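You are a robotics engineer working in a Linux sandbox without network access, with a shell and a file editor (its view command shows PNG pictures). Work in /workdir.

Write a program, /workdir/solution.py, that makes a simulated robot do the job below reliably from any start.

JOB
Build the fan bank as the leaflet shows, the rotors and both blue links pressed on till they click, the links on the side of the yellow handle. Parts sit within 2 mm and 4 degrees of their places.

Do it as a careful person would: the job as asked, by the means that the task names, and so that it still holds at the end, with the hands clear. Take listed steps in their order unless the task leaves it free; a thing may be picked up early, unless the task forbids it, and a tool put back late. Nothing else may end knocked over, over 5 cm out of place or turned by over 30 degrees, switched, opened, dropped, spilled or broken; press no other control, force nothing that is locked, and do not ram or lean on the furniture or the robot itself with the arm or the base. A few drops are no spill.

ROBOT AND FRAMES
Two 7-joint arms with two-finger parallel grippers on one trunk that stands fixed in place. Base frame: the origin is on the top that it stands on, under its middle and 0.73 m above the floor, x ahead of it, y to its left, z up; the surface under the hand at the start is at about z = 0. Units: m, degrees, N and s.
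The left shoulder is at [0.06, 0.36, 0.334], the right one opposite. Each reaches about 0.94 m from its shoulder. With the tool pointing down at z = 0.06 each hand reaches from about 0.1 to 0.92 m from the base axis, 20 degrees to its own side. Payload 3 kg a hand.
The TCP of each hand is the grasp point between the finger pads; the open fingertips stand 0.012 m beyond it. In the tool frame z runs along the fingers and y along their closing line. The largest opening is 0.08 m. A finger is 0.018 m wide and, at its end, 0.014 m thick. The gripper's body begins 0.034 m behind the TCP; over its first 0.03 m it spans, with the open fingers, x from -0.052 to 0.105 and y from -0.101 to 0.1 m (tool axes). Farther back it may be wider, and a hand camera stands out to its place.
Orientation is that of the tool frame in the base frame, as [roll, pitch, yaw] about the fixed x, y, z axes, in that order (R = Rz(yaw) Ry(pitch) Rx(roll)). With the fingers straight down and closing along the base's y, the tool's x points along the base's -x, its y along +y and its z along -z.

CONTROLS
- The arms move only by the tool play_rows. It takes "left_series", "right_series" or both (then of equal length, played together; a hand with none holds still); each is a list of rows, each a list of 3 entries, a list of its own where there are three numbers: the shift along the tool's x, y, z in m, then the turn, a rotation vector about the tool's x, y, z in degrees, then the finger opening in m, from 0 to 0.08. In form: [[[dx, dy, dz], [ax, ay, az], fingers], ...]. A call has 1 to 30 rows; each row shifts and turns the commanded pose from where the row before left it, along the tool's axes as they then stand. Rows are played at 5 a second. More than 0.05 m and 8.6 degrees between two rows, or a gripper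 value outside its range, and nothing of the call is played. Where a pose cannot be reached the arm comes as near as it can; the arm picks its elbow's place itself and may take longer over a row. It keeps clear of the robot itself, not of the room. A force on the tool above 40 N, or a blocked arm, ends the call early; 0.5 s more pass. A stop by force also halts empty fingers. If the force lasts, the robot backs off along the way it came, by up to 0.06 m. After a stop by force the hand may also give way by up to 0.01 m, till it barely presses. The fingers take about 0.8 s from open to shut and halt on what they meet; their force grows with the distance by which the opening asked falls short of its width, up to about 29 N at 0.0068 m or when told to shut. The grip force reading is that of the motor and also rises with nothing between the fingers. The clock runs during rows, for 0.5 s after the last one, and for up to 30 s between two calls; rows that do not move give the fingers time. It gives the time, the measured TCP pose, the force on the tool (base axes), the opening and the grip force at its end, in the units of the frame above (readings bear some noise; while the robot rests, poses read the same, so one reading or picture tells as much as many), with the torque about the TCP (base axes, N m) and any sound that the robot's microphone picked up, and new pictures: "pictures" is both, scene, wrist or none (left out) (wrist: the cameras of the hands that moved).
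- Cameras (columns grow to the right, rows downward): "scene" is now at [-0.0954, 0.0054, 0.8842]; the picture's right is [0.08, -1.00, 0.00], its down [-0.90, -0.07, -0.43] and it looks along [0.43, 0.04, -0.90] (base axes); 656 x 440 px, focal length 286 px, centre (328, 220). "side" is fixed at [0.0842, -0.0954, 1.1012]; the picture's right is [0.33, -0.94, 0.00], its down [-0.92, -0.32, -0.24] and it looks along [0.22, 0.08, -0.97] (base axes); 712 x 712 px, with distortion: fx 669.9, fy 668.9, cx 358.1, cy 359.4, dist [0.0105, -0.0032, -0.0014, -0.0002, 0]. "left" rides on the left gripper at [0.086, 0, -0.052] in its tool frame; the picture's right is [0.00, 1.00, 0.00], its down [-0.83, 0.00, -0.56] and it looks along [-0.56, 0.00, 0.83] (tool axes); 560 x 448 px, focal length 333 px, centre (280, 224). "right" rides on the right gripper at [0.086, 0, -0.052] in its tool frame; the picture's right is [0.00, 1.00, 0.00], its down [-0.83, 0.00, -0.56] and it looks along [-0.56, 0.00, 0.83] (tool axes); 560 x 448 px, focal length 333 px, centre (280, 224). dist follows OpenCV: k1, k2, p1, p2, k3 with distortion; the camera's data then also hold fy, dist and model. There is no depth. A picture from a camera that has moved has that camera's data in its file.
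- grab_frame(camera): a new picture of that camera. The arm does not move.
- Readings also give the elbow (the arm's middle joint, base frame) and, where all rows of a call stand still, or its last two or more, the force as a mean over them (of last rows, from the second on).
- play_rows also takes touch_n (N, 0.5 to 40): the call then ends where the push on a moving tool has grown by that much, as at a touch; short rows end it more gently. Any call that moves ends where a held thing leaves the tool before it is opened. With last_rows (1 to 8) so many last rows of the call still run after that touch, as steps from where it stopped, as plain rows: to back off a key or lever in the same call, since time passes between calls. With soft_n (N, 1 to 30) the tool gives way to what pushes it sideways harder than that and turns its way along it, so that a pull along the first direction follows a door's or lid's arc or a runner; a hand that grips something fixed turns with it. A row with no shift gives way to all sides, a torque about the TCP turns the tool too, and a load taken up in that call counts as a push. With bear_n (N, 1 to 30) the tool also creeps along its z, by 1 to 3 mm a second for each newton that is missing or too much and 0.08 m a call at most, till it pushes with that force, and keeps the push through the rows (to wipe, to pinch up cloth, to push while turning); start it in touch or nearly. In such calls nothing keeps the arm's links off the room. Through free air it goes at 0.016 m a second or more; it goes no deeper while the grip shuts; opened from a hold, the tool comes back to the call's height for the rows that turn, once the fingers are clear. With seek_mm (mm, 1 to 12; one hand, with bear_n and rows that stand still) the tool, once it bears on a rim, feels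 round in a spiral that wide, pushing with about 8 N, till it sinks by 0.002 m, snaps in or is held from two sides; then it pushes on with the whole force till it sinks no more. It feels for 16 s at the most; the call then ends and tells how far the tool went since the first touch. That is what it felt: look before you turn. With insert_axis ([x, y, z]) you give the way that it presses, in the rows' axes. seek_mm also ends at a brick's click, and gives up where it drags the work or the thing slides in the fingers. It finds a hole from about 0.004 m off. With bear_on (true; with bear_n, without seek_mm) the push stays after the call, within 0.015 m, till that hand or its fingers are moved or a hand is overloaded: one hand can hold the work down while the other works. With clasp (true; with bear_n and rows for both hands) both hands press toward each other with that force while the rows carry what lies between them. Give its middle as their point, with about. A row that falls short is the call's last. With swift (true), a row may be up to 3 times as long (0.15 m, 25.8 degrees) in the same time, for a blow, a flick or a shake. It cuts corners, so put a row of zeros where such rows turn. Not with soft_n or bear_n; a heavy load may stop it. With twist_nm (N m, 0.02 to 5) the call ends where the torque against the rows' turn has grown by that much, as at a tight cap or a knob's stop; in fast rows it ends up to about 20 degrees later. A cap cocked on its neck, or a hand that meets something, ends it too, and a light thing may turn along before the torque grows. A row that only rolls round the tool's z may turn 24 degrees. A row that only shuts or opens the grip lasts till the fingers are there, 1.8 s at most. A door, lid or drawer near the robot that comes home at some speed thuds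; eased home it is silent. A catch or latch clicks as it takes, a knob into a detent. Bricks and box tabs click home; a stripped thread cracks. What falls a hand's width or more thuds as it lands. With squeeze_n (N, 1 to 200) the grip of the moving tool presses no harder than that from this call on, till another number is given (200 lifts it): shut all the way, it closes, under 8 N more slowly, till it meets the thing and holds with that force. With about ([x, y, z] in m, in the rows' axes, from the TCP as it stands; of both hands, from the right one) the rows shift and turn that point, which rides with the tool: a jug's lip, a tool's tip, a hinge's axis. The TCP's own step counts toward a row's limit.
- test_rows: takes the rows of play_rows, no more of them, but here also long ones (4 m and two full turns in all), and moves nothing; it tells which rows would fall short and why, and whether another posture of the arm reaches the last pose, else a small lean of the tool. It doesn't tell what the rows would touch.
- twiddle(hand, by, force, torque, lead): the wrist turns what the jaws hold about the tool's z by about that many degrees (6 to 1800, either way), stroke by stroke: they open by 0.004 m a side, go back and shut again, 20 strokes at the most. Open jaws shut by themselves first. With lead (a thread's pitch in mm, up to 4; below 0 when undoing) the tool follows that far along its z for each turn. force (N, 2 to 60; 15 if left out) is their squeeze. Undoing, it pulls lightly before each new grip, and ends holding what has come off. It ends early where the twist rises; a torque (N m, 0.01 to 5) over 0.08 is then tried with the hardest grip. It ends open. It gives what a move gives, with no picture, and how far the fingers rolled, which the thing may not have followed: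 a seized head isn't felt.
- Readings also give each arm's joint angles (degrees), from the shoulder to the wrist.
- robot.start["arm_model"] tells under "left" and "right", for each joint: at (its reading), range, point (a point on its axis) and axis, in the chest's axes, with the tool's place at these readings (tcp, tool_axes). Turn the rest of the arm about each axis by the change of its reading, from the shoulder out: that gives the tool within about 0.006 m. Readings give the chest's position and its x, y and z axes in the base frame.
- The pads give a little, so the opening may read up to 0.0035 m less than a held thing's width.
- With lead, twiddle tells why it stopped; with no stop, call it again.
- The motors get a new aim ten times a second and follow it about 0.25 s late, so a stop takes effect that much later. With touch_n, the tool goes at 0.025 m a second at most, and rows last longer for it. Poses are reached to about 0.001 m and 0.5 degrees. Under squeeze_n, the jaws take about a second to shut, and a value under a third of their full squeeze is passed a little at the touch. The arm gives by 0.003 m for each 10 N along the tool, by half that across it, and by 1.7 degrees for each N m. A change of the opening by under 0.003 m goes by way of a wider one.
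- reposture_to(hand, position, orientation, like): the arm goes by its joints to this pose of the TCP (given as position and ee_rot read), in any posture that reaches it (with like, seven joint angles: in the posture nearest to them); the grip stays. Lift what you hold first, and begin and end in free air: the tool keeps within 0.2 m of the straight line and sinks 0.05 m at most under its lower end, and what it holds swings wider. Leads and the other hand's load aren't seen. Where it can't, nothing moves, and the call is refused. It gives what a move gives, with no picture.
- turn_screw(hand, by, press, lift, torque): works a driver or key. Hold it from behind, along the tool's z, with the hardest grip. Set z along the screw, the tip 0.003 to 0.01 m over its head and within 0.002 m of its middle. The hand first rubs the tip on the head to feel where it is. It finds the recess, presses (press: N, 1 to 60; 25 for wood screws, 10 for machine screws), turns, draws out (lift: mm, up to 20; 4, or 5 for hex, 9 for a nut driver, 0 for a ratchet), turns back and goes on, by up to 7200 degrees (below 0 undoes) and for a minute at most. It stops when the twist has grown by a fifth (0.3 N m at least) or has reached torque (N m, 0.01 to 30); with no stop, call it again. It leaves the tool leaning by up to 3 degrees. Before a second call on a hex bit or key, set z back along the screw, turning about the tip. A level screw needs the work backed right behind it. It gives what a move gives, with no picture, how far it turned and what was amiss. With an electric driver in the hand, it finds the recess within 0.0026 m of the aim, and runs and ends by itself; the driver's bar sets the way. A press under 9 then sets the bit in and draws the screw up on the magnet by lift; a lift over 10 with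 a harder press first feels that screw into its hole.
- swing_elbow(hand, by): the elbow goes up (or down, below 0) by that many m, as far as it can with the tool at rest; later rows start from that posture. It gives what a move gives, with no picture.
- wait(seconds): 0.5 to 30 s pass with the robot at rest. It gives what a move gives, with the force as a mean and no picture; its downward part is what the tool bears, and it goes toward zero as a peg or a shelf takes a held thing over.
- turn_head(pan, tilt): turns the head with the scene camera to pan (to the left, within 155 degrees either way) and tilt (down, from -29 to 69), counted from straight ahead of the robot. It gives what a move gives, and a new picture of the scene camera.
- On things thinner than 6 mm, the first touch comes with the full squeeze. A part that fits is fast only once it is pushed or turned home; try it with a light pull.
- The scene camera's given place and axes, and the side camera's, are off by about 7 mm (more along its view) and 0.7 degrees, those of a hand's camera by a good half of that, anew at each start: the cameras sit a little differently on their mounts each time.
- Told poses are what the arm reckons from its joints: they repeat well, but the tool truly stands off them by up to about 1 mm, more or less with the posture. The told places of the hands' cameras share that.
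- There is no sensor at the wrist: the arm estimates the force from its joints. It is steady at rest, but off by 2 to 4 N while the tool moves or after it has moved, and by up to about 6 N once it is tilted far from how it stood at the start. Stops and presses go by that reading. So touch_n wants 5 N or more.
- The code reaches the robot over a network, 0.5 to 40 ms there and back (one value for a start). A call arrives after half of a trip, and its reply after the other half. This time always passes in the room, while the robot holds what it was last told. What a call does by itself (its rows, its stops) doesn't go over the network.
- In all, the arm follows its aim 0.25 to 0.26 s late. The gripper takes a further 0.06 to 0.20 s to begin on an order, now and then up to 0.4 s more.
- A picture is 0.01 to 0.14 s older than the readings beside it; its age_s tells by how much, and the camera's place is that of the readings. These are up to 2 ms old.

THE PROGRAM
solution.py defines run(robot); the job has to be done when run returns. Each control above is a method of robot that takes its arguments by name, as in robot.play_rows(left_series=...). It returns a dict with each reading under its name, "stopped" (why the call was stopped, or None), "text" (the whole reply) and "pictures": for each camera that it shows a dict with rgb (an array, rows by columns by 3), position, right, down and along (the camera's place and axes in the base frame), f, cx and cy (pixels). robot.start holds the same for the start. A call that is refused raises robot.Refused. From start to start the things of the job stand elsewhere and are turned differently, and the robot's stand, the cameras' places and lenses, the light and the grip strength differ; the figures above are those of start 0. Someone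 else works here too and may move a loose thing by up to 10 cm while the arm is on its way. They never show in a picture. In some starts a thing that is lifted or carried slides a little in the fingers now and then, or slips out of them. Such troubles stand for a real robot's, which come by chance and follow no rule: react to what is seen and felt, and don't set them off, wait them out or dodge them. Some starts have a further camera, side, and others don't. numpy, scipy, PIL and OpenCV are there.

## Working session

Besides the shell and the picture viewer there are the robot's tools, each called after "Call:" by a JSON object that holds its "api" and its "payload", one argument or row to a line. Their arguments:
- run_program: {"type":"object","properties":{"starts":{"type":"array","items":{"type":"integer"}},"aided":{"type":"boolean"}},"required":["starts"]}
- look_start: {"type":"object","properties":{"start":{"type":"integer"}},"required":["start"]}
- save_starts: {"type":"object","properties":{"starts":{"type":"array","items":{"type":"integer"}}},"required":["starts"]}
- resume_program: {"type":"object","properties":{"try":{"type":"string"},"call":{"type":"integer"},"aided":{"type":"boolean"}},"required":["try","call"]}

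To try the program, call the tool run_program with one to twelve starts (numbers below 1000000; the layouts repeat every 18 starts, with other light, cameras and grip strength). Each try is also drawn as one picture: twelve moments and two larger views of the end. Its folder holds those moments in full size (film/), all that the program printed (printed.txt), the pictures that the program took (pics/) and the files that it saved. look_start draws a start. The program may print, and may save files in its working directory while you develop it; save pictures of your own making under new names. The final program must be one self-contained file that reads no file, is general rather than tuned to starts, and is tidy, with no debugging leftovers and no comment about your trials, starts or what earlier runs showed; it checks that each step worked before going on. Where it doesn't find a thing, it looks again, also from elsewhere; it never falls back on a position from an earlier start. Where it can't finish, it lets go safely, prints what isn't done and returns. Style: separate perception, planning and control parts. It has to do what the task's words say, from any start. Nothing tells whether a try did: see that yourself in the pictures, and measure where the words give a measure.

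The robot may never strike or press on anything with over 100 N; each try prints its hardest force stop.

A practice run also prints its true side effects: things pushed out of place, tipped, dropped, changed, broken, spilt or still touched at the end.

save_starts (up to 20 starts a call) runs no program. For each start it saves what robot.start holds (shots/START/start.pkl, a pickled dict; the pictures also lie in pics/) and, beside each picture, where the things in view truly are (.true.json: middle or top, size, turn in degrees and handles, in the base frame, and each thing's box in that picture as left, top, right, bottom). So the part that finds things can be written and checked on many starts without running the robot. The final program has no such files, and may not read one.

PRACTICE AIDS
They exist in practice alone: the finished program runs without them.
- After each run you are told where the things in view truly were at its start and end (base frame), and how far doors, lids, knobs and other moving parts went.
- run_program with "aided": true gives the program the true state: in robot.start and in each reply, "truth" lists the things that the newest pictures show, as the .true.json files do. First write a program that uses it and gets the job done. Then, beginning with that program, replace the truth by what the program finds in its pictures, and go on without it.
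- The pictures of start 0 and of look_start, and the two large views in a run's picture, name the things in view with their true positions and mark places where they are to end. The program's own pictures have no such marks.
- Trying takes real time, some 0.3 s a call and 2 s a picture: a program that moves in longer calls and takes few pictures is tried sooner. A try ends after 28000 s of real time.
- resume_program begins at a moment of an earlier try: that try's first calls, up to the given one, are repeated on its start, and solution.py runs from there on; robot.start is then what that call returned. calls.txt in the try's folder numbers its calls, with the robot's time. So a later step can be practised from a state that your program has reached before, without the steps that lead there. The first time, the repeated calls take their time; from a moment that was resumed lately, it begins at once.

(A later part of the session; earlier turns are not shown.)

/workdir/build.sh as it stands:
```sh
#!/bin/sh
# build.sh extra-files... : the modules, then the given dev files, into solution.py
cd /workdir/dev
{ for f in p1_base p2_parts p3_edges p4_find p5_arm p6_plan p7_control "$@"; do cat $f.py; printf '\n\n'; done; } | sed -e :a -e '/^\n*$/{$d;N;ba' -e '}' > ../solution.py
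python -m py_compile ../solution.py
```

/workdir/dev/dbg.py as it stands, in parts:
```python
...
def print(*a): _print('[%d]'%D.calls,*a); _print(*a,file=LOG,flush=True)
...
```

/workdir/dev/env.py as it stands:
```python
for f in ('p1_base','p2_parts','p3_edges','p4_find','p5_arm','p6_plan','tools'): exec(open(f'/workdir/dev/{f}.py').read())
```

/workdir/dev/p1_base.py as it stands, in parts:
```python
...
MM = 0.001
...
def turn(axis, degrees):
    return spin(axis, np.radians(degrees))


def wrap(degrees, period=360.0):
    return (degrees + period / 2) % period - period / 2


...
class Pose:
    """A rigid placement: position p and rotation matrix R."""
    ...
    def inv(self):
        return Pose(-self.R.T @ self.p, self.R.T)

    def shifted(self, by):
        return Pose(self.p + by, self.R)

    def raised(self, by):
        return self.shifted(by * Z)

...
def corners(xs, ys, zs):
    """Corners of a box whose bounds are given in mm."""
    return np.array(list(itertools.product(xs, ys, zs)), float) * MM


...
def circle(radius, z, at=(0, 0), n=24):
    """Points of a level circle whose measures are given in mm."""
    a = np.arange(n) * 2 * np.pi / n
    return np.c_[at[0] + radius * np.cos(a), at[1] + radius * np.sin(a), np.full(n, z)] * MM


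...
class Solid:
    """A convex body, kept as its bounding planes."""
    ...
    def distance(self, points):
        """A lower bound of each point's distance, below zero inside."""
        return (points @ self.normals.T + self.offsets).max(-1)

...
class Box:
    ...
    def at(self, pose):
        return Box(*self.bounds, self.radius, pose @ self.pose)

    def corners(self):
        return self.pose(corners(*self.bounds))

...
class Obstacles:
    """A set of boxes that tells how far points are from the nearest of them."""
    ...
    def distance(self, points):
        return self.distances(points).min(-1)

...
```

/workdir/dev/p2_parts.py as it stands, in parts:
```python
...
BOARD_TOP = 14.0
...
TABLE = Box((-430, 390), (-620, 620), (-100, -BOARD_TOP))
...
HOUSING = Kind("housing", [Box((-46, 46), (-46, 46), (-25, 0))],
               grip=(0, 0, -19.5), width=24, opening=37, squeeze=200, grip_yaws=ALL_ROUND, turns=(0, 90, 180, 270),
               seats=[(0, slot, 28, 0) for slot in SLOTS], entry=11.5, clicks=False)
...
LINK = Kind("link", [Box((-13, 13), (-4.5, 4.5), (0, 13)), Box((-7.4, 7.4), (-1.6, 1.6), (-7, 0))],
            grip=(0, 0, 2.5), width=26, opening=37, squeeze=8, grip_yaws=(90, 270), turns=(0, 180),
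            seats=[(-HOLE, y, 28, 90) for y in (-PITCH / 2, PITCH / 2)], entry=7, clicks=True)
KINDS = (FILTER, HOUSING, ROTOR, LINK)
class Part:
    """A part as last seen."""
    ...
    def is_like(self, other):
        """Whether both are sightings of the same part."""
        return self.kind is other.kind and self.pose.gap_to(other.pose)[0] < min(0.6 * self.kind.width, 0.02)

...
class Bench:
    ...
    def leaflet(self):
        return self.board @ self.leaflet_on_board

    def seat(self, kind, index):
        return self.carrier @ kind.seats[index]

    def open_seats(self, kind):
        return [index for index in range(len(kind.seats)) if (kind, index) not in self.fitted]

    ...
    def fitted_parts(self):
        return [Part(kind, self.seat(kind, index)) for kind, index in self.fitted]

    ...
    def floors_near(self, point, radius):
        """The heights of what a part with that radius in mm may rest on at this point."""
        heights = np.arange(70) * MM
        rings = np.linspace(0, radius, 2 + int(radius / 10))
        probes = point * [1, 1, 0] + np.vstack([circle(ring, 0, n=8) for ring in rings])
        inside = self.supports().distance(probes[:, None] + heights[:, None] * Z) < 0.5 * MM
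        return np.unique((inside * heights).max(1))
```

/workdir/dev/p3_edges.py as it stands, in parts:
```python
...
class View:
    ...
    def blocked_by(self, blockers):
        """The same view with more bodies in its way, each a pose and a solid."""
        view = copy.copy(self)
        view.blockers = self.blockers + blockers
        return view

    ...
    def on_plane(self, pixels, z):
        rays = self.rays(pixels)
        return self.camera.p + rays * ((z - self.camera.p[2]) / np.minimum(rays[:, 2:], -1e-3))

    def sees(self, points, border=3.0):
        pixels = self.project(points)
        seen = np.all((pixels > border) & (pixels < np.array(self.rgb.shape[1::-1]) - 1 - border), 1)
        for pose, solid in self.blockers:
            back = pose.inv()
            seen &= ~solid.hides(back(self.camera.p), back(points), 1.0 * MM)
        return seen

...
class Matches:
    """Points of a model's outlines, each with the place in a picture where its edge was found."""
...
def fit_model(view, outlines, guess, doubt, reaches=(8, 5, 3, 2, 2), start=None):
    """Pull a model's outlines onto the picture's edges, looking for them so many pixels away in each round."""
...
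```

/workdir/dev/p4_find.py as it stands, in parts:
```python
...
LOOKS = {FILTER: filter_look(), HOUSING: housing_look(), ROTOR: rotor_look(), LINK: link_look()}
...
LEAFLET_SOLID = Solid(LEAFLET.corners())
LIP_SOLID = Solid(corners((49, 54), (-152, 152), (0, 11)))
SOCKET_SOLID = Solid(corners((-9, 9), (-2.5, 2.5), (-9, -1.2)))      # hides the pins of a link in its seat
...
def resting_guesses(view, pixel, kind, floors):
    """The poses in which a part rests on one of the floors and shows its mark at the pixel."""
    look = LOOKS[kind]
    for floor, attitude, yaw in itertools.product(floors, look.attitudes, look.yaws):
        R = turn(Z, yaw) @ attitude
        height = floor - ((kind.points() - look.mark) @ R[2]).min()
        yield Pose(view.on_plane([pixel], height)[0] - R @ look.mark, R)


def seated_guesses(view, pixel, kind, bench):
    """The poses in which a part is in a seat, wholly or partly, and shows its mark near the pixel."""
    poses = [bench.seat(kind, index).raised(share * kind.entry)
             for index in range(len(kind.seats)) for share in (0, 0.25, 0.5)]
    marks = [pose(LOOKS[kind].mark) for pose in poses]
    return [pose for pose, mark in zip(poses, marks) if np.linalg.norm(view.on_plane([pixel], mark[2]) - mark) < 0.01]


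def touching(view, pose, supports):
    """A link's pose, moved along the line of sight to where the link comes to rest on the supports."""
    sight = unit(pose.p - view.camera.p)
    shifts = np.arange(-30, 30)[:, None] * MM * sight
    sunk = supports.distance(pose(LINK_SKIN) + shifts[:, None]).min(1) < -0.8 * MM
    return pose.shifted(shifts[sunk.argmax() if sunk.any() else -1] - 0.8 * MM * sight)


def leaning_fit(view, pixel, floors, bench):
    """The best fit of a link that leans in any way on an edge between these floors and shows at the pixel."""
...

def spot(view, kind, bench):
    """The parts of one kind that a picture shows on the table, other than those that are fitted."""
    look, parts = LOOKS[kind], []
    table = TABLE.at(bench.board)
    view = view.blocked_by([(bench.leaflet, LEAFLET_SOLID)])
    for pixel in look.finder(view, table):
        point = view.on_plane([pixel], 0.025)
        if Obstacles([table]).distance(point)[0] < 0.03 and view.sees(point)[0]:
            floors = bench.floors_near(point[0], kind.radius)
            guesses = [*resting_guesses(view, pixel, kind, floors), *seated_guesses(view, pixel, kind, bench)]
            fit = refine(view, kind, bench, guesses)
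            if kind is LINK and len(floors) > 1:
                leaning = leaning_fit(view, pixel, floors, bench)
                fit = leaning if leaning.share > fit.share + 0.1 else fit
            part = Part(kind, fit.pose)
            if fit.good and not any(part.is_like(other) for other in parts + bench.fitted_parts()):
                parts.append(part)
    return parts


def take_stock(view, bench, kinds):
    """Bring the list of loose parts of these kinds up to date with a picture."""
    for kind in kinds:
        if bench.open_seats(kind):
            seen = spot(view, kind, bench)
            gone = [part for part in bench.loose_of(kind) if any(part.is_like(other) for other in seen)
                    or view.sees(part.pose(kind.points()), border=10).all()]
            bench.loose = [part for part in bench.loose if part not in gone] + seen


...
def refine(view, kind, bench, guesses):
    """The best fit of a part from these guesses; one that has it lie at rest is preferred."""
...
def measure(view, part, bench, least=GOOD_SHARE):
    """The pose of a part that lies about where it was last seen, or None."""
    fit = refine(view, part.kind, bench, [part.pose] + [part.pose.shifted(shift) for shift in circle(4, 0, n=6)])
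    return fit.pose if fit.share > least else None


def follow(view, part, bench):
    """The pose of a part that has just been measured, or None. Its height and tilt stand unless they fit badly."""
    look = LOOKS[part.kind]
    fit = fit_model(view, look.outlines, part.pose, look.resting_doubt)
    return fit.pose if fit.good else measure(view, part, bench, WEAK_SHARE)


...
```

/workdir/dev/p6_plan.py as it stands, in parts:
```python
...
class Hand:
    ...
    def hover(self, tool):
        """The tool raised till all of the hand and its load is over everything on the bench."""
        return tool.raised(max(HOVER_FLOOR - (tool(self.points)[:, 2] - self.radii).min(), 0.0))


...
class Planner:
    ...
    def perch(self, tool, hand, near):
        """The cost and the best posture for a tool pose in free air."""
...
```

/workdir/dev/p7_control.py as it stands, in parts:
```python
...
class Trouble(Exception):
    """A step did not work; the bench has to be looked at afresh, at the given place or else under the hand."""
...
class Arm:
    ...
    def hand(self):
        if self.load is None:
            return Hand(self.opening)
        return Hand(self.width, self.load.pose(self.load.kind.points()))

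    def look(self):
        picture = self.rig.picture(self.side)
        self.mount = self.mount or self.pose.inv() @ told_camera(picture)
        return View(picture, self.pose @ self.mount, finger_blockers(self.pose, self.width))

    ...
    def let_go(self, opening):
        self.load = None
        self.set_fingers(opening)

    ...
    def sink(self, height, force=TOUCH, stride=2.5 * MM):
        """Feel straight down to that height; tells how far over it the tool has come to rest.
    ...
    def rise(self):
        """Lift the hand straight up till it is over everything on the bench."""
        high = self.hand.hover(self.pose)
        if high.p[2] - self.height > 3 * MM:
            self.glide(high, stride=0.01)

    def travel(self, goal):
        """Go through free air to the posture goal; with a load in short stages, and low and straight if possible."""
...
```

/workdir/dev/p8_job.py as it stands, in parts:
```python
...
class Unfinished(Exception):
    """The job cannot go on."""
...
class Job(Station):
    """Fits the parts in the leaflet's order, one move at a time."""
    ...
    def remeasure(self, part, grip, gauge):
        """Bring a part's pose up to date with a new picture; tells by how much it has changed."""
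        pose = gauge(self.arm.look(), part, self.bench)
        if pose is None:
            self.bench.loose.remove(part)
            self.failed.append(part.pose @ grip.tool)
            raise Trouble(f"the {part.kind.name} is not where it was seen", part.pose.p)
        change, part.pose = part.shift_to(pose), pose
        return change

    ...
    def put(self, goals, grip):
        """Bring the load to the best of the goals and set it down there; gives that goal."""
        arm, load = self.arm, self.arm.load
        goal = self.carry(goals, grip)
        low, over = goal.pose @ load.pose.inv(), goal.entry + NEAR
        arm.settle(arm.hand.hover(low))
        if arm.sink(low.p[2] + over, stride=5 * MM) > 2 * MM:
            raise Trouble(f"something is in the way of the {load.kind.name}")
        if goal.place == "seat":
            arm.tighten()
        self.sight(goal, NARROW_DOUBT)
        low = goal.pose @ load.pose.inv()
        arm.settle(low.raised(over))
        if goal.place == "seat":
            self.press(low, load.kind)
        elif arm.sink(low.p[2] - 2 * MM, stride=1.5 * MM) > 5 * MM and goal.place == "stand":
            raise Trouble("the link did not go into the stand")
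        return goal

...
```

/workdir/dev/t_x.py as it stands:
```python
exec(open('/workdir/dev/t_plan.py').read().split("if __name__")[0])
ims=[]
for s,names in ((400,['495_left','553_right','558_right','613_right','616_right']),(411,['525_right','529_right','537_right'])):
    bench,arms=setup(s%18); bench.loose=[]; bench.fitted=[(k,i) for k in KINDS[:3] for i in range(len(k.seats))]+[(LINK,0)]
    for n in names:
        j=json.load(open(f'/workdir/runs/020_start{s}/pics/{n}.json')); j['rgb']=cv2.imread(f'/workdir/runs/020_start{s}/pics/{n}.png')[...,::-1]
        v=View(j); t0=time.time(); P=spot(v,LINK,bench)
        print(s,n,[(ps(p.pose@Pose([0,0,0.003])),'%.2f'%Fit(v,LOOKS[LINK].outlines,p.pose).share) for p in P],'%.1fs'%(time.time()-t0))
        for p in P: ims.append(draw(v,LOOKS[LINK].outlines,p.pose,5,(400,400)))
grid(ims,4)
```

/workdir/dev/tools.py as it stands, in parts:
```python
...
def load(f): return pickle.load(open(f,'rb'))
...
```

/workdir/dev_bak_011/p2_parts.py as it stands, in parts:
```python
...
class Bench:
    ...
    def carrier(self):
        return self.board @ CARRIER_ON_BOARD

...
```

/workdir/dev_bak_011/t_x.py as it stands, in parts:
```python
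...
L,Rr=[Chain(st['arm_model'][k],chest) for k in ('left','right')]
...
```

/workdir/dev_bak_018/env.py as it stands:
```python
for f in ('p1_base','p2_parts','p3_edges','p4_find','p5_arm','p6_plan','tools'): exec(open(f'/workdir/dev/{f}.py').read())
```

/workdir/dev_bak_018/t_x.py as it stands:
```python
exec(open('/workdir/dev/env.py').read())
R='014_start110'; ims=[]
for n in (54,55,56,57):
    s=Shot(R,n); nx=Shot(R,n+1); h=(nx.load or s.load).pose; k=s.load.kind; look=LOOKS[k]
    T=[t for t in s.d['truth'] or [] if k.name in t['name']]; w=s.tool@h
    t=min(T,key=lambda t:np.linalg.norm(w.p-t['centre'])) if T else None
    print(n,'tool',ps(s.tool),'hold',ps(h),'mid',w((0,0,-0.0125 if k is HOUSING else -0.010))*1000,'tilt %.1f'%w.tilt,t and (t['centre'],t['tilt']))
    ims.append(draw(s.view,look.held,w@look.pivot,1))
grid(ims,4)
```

View /workdir/v/a.png

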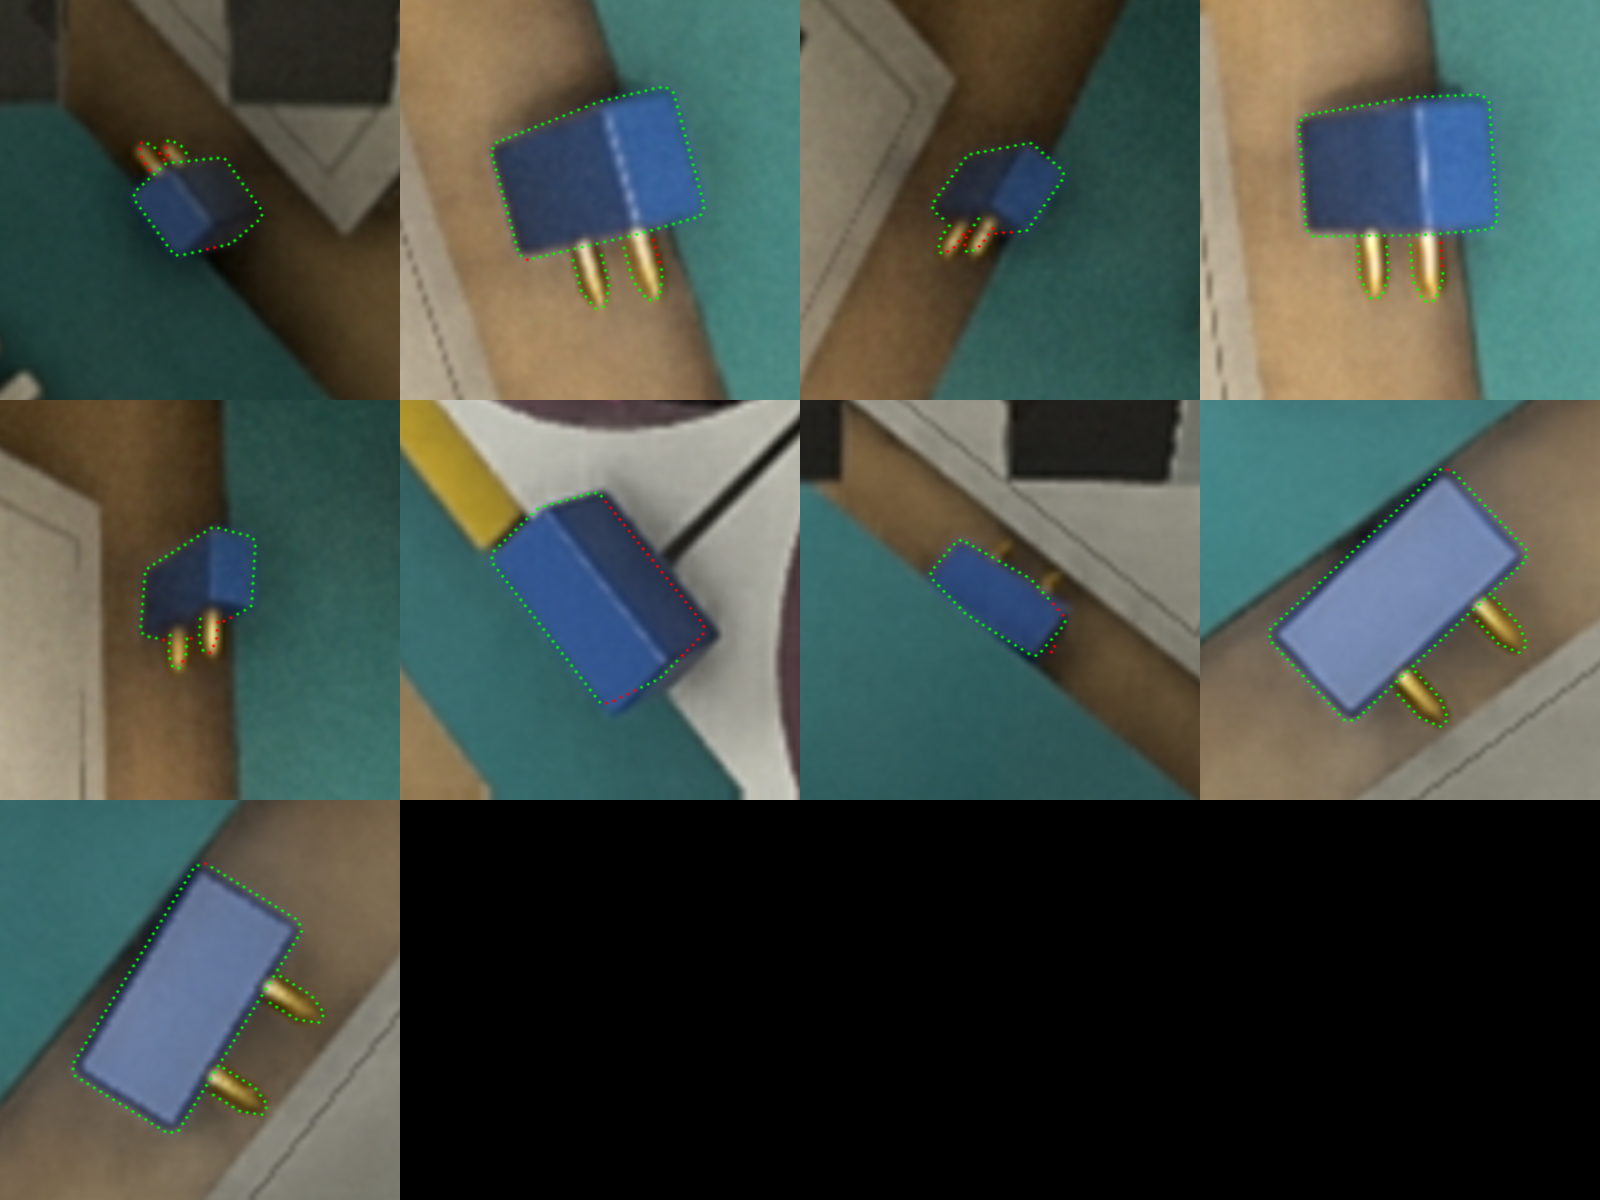

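```bash
cd /workdir && python - <<'E'
p='/workdir/dev/p4_find.py'
s=open(p).read()

a=s.index('def seated_guesses('); b=s.index('def touching(')
s=s[:a]+'''def shows_at(view, pixel, kind, pose, slack):
    mark = pose(LOOKS[kind].mark)
    return np.linalg.norm(view.on_plane([pixel], mark[2]) - mark) < slack


def seated_guesses(view, pixel, kind, bench):
    """The poses in which a part is in a seat, wholly or partly, and shows its mark near the pixel."""
    poses = [bench.seat(kind, index).raised(share * kind.entry)
             for index in range(len(kind.seats)) for share in (0, 0.25, 0.5)]
    return [pose for pose in poses if shows_at(view, pixel, kind, pose, 0.01)]


'''+s[b:]

a=s.index('def spot(view'); b=s.index('def take_stock(')
s=s[:a]+'''def amid(view, kind, bench):
    """The view with those fixed things in its way that may hide some of a loose part."""
    blockers = [(bench.leaflet, LEAFLET_SOLID), (bench.board, BOARD_SOLID)]
    if kind is LINK and not bench.open_seats(HOUSING):
        blockers += [(bench.carrier @ seat, SOCKET_SOLID) for seat in LINK.seats]
    return view.blocked_by(blockers)


def is_hidden(view, part, bench):
    """Whether most of a part's outlines are behind the board or the leaflet."""
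    counts = [len(Matches(one, LOOKS[part.kind].outlines, part.pose, 1).points)
              for one in (view, amid(view, part.kind, bench))]
    return counts[1] < 0.5 * counts[0]


def spot(view, kind, bench):
    """The parts of one kind that a picture shows on the table, other than those that are fitted."""
    view, table, parts = amid(view, kind, bench), TABLE.at(bench.board), []
    fitted = [part for part in bench.fitted_parts() if part.kind is kind]
    for pixel in LOOKS[kind].finder(view, table):
        point = view.on_plane([pixel], 0.025)
        on_table = Obstacles([table]).distance(point)[0] < 0.03 and view.sees(point)[0]
        if on_table and not any(shows_at(view, pixel, kind, part.pose, 4 * MM) for part in fitted):
            floors = bench.floors_near(point[0], kind.radius)
            guesses = [*resting_guesses(view, pixel, kind, floors), *seated_guesses(view, pixel, kind, bench)]
            fit = refine(view, kind, bench, guesses)
            if kind is LINK and len(floors) > 1 and fit.share < 0.8:
                leaning = leaning_fit(view, pixel, floors, bench)
                fit = leaning if leaning.share > fit.share + 0.1 else fit
            part = Part(kind, fit.pose)
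            if fit.good and not any(part.is_like(other) for other in parts + fitted):
                parts.append(part)
    return parts


'''+s[b:]

s=s.replace('''    look = LOOKS[kind]
    if kind is LINK and not bench.open_seats(HOUSING):
        view = view.blocked_by([(bench.carrier @ seat, SOCKET_SOLID) for seat in LINK.seats])
    free =''','''    look = LOOKS[kind]
    free =''')
s=s.replace('''    fit = refine(view, part.kind, bench, [part.pose] + [part.pose.shifted(shift) for shift in circle(4, 0, n=6)])
''','''    guesses = [part.pose] + [part.pose.shifted(shift) for shift in circle(4, 0, n=6)]
    fit = refine(amid(view, part.kind, bench), part.kind, bench, guesses)
''')
s=s.replace("fit = fit_model(view, look.outlines, part.pose, look.resting_doubt)","fit = fit_model(amid(view, part.kind, bench), look.outlines, part.pose, look.resting_doubt)")
s=s.replace('''LIP_SOLID =''','''BOARD_SOLID = Solid(corners((-149, 149), (-409, 409), (-BOARD_TOP, -2.5)))
LIP_SOLID =''')
open(p,'w').write(s)

p='/workdir/dev/p8_job.py'
s=open(p).read()
s=s.replace('''        pose = gauge(self.arm.look(), part, self.bench)
''','''        view = self.arm.look()
        pose = part.pose if is_hidden(view, part, self.bench) else gauge(view, part, self.bench)
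''')
s=s.replace('''        if arm.sink(low.p[2] + over, stride=5 * MM) > 2 * MM:
            raise Trouble(f"something is in the way of the {load.kind.name}")
''','''        early = arm.sink(low.p[2] + over, stride=5 * MM)
        if early > 2 * MM:
            if goal.place == "spot" and early < 10 * MM:
                return goal
            raise Trouble(f"something is in the way of the {load.kind.name}")
''')
open(p,'w').write(s)
E
python dev/t_x.py; python - <<'E'
exec(open('/workdir/dev/env.py').read())
for d in sorted(glob.glob('/workdir/runs/01[79]_*')):
    fs=sorted(glob.glob(d+'/v0*.pkl')); L=None
    for f in fs[12:40]:
        a=load(f); T=[t for t in a['truth'] or [] if 'leaflet' in t['name']]
        if T: L=T[0]; break
    if L is None: continue
    P=Pose(*a['board'])@Pose(*a['leaf'])
    print(os.path.basename(d),((P([0.095,0,0])-L['centre'])*1000).round(1)[:2],round(P.yaw-L['yaw']-90,1),'board',(a['board'][0]*1000).round(1)[:2],round(Pose(*a['board']).yaw,2))
E
```

```text
400 495_left [('[ 516.2 -299.1   13.4] [93.2 60.7 -3.4]', '0.74')] 3.9s
400 553_right [('[ 512.7 -301.     4.5] [90.  -0.  -5.9]', '0.47')] 4.3s
400 558_right [('[ 516.8 -301.5   13.1] [92.6 61.  -5.7]', '0.70')] 3.8s
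400 613_right [('[ 512.5 -301.2    4.5] [90.   0.  -6.1]', '0.45')] 4.3s
400 616_right [('[ 516.8 -301.5   13.2] [90.9 61.6 -4.9]', '0.80')] 3.9s
411 525_right [('[522.4 -31.9   4.5] [ 90.   -0.  -83.3]', '0.53')] 3.5s
411 529_right [('[523.3 -29.    4.5] [ 90.   -0.  -83.3]', '0.93')] 0.5s
411 537_right [('[523.4 -29.5   4.5] [ 90.    0.  -83.1]', '0.92')] 0.5s
017_start200 [0.5 0.3] -0.1 board [310.1 -65.3] 0.12
017_start201 [0.8 0.1] -0.0 board [360.  -14.9] 0.04
017_start202 [ 0.9 -0.8] -0.5 board [ 360.1 -114.7] -0.12
017_start203 [ 0.1 -0.7] -0.6 board [ 359.8 -115. ] -0.07
017_start204 [ 0.3 -2.9] -1.1 board [ 360.1 -115.3] -0.25
017_start205 [0.  1.1] 0.2 board [359.7  35.3] 0.13
017_start206 [ 1.3 -1.6] 0.0 board [360.3  34.9] -0.29
017_start207 [ 0.1 -0.4] -0.3 board [360.1 -14.8] -0.07
017_start208 [-0.1  0.4] -0.0 board [309.8 -65.3] 0.18
017_start209 [1.5 1.1] 0.1 board [360.6 -15. ] 0.24
017_start210 [-0.1  1.8] 0.4 board [359.8  85.3] 0.22
017_start211 [0.3 1.5] 0.2 board [359.9  85.4] 0.24
019_start300 [-0.1  0.6] 0.2 board [359.9  85.2] -0.03
019_start301 [-0.3 -0.5] -0.4 board [359.5  85. ] -0.23
019_start302 [-0.3 -2.1] -1.1 board [ 359.6 -115.1] -0.15
019_start303 [0.2 0.6] -0.1 board [359.9 -14.2] -0.07
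019_start304 [0.9 0.6] 0.0 board [360.3 -15. ] 0.01
019_start305 [ 1.1 -0.7] -0.2 board [ 359.9 -114.6] -0.03
019_start306 [-0.1  1.7] 0.0 board [359.7 -14.4] 0.24
019_start307 [-0.5 -1.4] -0.6 board [ 309.3 -164.9] -0.19
019_start308 [0.4 1.1] -0.1 board [310.  -64.8] 0.17
019_start309 [0.1 1.9] 0.2 board [359.8 -14.5] 0.29
019_start310 [ 1.6 -0.2] -0.3 board [ 360.3 -115. ] 0.07
019_start311 [ 0.7 -1. ] -0.7 board [ 360. -115.] 0.02
```

```bash
cd /workdir && python - <<'E'
p='/workdir/dev/p4_find.py'
s=open(p).read()
s=s.replace('''BOARD_SOLID = Solid(corners((-149, 149), (-409, 409), (-BOARD_TOP, -2.5)))
''','''BOARD_SIDES = [Solid(corners(xs, ys, (-BOARD_TOP, -2.5))) for side in (-1, 1)
               for xs, ys in (((148 * side, 149 * side), (-409, 409)), ((-149, 149), (408 * side, 409 * side)))]
''')
s=s.replace('''    blockers = [(bench.leaflet, LEAFLET_SOLID), (bench.board, BOARD_SOLID)]
    if kind is LINK and not bench.open_seats(HOUSING):
        blockers += [(bench.carrier @ seat, SOCKET_SOLID) for seat in LINK.seats]
''','''    blockers = [(bench.leaflet, LEAFLET_SOLID)]
    if kind is LINK:
        blockers += [(bench.board, side) for side in BOARD_SIDES]
        blockers += [(bench.carrier @ seat, SOCKET_SOLID) for seat in LINK.seats if not bench.open_seats(HOUSING)]
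''')
open(p,'w').write(s)
E
python dev/t_x.py; cat dev/t_reg.py
```

```text
400 495_left [('[ 516.2 -299.1   13.4] [93.2 60.7 -3.4]', '0.74')] 4.3s
400 553_right [('[ 516.1 -301.4   12.6] [91.6 62.  -2.2]', '0.84')] 4.9s
400 558_right [('[ 516.8 -301.5   13.1] [92.6 61.  -5.7]', '0.70')] 4.4s
400 613_right [('[ 515.8 -301.7   12.6] [92.1 62.  -1.9]', '0.84')] 4.7s
400 616_right [('[ 516.8 -301.5   13.2] [90.9 61.6 -4.9]', '0.80')] 4.4s
411 525_right [('[522.4 -31.9   4.5] [ 90.   -0.  -83.3]', '0.53')] 4.0s
411 529_right [('[523.3 -29.    4.5] [ 90.   -0.  -83.3]', '0.93')] 0.6s
411 537_right [('[523.4 -29.5   4.5] [ 90.    0.  -83.1]', '0.92')] 0.6s
import sys
exec(open('/workdir/dev/env.py').read())
import re
# re-run every logged "measure" of loose parts and compare with the truth
for R in sys.argv[1:]:
    f='/workdir/runs/%s/log.txt'%R
    if not os.path.exists(f): f='/workdir/runs/%s/printed.txt'%R
    L=open(f).read().splitlines()
    for i,l in enumerate(L):
        m=re.search(r'v(\d+) measure (dust filter|housing|rotor|link) \[(.*?)\]',l)
        if not m or 'SEATED' in L[i+1]: continue
        n=int(m[1]); old=np.array(m[3].split(),float)
        try: s=Shot(R,n)
        except Exception as e: continue
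        k=[k for k in KINDS if k.name==m[2]][0]
        p=min(s.bench.loose_of(k),key=lambda p:np.linalg.norm(p.pose.p*1000-old))
        r=measure(s.view,p,s.bench,0.33)
        if r is None or np.linalg.norm(r.p*1000-old)>0.8: print(R,n,k.name,old,'->',ps(r),l[l.find('TRUE'):])
```

```bash
cd /workdir && cat > dev/stress.py <<'E'
MOST_MOVES,MOST_TROUBLES=200,80
class S: left=dict(DROPS); rng=None; streak=0
def _target(job,kind,goals):
    r,b=S.rng,job.bench; here=job.arm.pose(job.arm.load.pose.p)
    if kind is LINK:
        zone=r.choice(['gap','gap','ribs','rail','bank','bank','rim','edge'])
        xy={'gap':(r.uniform(142,170),r.uniform(-260,-120)),'ribs':(r.uniform(92,118),r.uniform(-262,-178)),
            'rail':(r.uniform(30,120),r.uniform(-95,-75)),'bank':(r.uniform(-105,-15),r.uniform(-140,60)),
            'rim':(r.choice([r.uniform(-128,-105),r.uniform(-15,5)]),r.uniform(-160,60)),
            'edge':[(r.uniform(142,160),r.uniform(-400,-270)),(r.uniform(-160,-142),r.uniform(-350,-100)),(r.uniform(-100,140),r.uniform(-420,-402))][r.integers(3)]}[zone]
        return zone,b.board(np.array([*xy,0])*MM)
    t=1-r.random()**1.7
    return 'path %.2f'%t,here+t*(goals[0].pose.p-here)+r.normal(size=3)*0.004
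_carry=Job.carry
def carry(job,goals,grip):
    arm=job.arm; kind=arm.load.kind; S.streak=0
    S.rng=S.rng or np.random.default_rng(int(abs(job.bench.carrier.p[:2].sum())*1e9))
    done=len(kind.seats)-len(job.bench.open_seats(kind))
    if S.left[kind]>DROPS[kind]*(len(kind.seats)-1-done)/len(kind.seats) and goals[0].place!='spot' and (kind is not LINK or goals[0].place=='seat' or S.rng.random()<0.7):
        arm.rise()
        for k in range(60):
            if k%12==0: zone,p=_target(job,kind,goals)
            yaw=S.rng.uniform(-1,1)*(15+15*(k%12))
            if kind is not LINK and k%12<3 and zone[5:]>'0.5':
                yaw=min((wrap((g.pose@arm.load.pose.inv()).yaw-arm.pose.yaw) for g in goals),key=abs)*float(zone[5:])
            tool=Pose(arm.pose.p,turn(Z,yaw)@arm.pose.R); tool=tool.shifted((p-tool(arm.load.pose.p))*[1,1,0])
            c,q=arm.planner.perch(arm.hand.hover(tool),arm.hand,arm.joints)
            if c<6: break
        if q is not None:
            arm.travel(q); S.left[kind]-=1
            log('DROP',kind.name,zone,ps(job.bench.board.inv()@arm.pose@arm.load.pose))
            arm.let_go(arm.width+0.008)
            raise Trouble('dropped on purpose')
    return _carry(job,goals,grip)
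Job.carry=carry
_recover=Job.recover
def recover(job,place):
    S.streak+=1
    if S.streak>6: raise Unfinished('stuck')
    _recover(job,place)
    log('   TRUTH',[(t['name'].split()[-1],(np.array(t['centre'])*1000).round().astype(int).tolist(),t.get('tilt')) for t in job.rig.readings.get('truth') or [] if t['name'].split()[-1]==next((k for k in KINDS if job.bench.open_seats(k)),LINK).name.split()[-1]])
Job.recover=recover
_next=Job.next_part
def next_part(job,kind):
    if kind is LINK and not DROPS[LINK]: raise Unfinished('enough')
    return _next(job,kind)
Job.next_part=next_part
SEARCH_POINTS=SEARCH_POINTS[:10]
E
echo 'DROPS={FILTER:0,HOUSING:0,ROTOR:0,LINK:6}' > dev/d_link.py; echo 'DROPS={FILTER:2,HOUSING:5,ROTOR:5,LINK:0}' > dev/d_rest.py
./build.sh p8_job dbg d_link stress; (python dev/t_plan.py 0 1 2 3 4 5 6 7 8 > /tmp/a.txt & python dev/t_plan.py 9 10 11 12 13 14 15 16 17 > /tmp/b.txt; wait); cat /tmp/a.txt /tmp/b.txt; python dev/t_reg.py 019_start301 019_start304 019_start308 019_start311 017_start200
```

```text
 0 F: r0.9/10 H: r1.5/-10 r0.9/-10 r0.5 R: l0.8 l1.2/-10 l0.7 L: l1.2/45>st l0.8/10 l2.6>SPOT l0.9/45>st r0.8 26s
 1 F: l1.1/10 H: l1.6/20 r2.8/20 r0.6 R: l2.8/28 r2.5/28 r0.7/10 L: l3.0/-10 r5.2/-12>SPOT l1.7/45>st l1.1/-10 36s
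 2 F: l1.0/10 H: r1.7/20 r1.5/20 r0.5 R: l1.4/-10 l3.8/-20 l0.9/-10 L: r5.3/28 l3.9/-32>st l0.8/10 16s
 3 F: l2.4/20 H: r0.9 l1.6/20 l0.6 R: l0.5 l1.2/-10 l0.7 L: l1.2/45>st l0.8/10 l2.7>SPOT l0.9/45>st r0.8 21s
 4 F: l1.0/10 H: l1.0/10 r1.1 r0.5 R: l1.4/-10 r2.0/28 r0.5 L: l2.6/45>st l0.9 r2.6/45>st r0.6/10 14s
 5 F: l1.0/10 H: l0.5 r1.9/20 r0.5 R: l1.4/-10 r2.0/28 r0.5 L: r3.9/12>SPOT l1.6/45>st r2.1/20 r3.8/12>SPOT l1.6/45>st r0.9/10 46s
 6 F: l1.0/10 H: l1.2/20 r1.9/20 r0.5 R: l1.4/-10 r2.0/28 r0.5 L: l5.1/-12>SPOT l1.3/45>st r1.8/20 r3.7/12>SPOT l1.4/45>st r0.9/10 46s
 7 F: l0.9/10 H: r1.0 l1.4/20 l0.6/10 R: l0.4 l1.0/-10 r0.8 L: l3.2>SPOT l1.0/45>st l0.7/10 l2.6>SPOT l1.0/45>st l0.8/10 36s
 8 F: r2.1/20 H: r0.7 r1.1/-10 r0.8/-10 R: l0.7 l1.0/-10 r0.8 L: l4.7>SPOT l0.9/45>st l0.7/10 l2.0/-32>st l0.8/10 19s
 9 F: r0.9/10 H: r0.9 r1.4/-10 r0.6 R: l0.8 l1.2/-10 l0.7 L: l2.8>SPOT l0.9/45>st l0.8/10 r3.4/-32>st r0.6/10 27s
10 F: l1.0/10 H: l1.4/20 r1.2/10 r0.5 R: l1.4/-10 l3.8/-20 l0.9/-10 L: l2.0/45*>st l0.8/10 r1.9 18s
11 F: r0.9/10 H: r1.0 r1.0/-10 l0.7 R: l0.5 l1.2/-10 l0.7 L: r1.9/10 l2.2/45*>st r0.8 11s
12 F: r1.0/10 H: r1.0/-10 l2.6/28 l0.8/10 R: l0.4 l0.7 l1.0/10 L: l2.5>SPOT l0.9/45>st l0.7/10 l2.7/-20 27s
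13 F: r1.0/10 H: r1.0/-10 l1.5/20 l0.8/10 R: l0.4 l0.7 l1.0/10 L: l1.8/10 l1.9/20 12s
14 F: l1.0/10 H: l0.5 r2.7/20 r0.6/10 R: l1.4/-10 r2.0/28 r0.5 L: r2.6/45>st l1.0 r3.5>SPOT l1.4/45>st r0.9/10 25s
15 F: r0.9/10 H: r0.8 r2.5/28 r0.5 R: l0.8 l1.2/-10 l0.7 L: r3.0/45>st r0.6/10 r2.5/45>st r0.6/10 9s
16 F: r0.9/10 H: r0.6 r1.4/-10 r0.5 R: l0.8 l1.2/-10 l0.7 L: r1.7 l5.3>SPOT l0.9/45>st r0.8 22s
17 F: l1.0/10 H: l0.7/10 r2.7/28 r0.6 R: l1.4/-10 r2.0/28 r0.5 L: r3.9/12>SPOT l1.4/45>st r1.7/20 l2.5/45>st r0.9/10 31s
```

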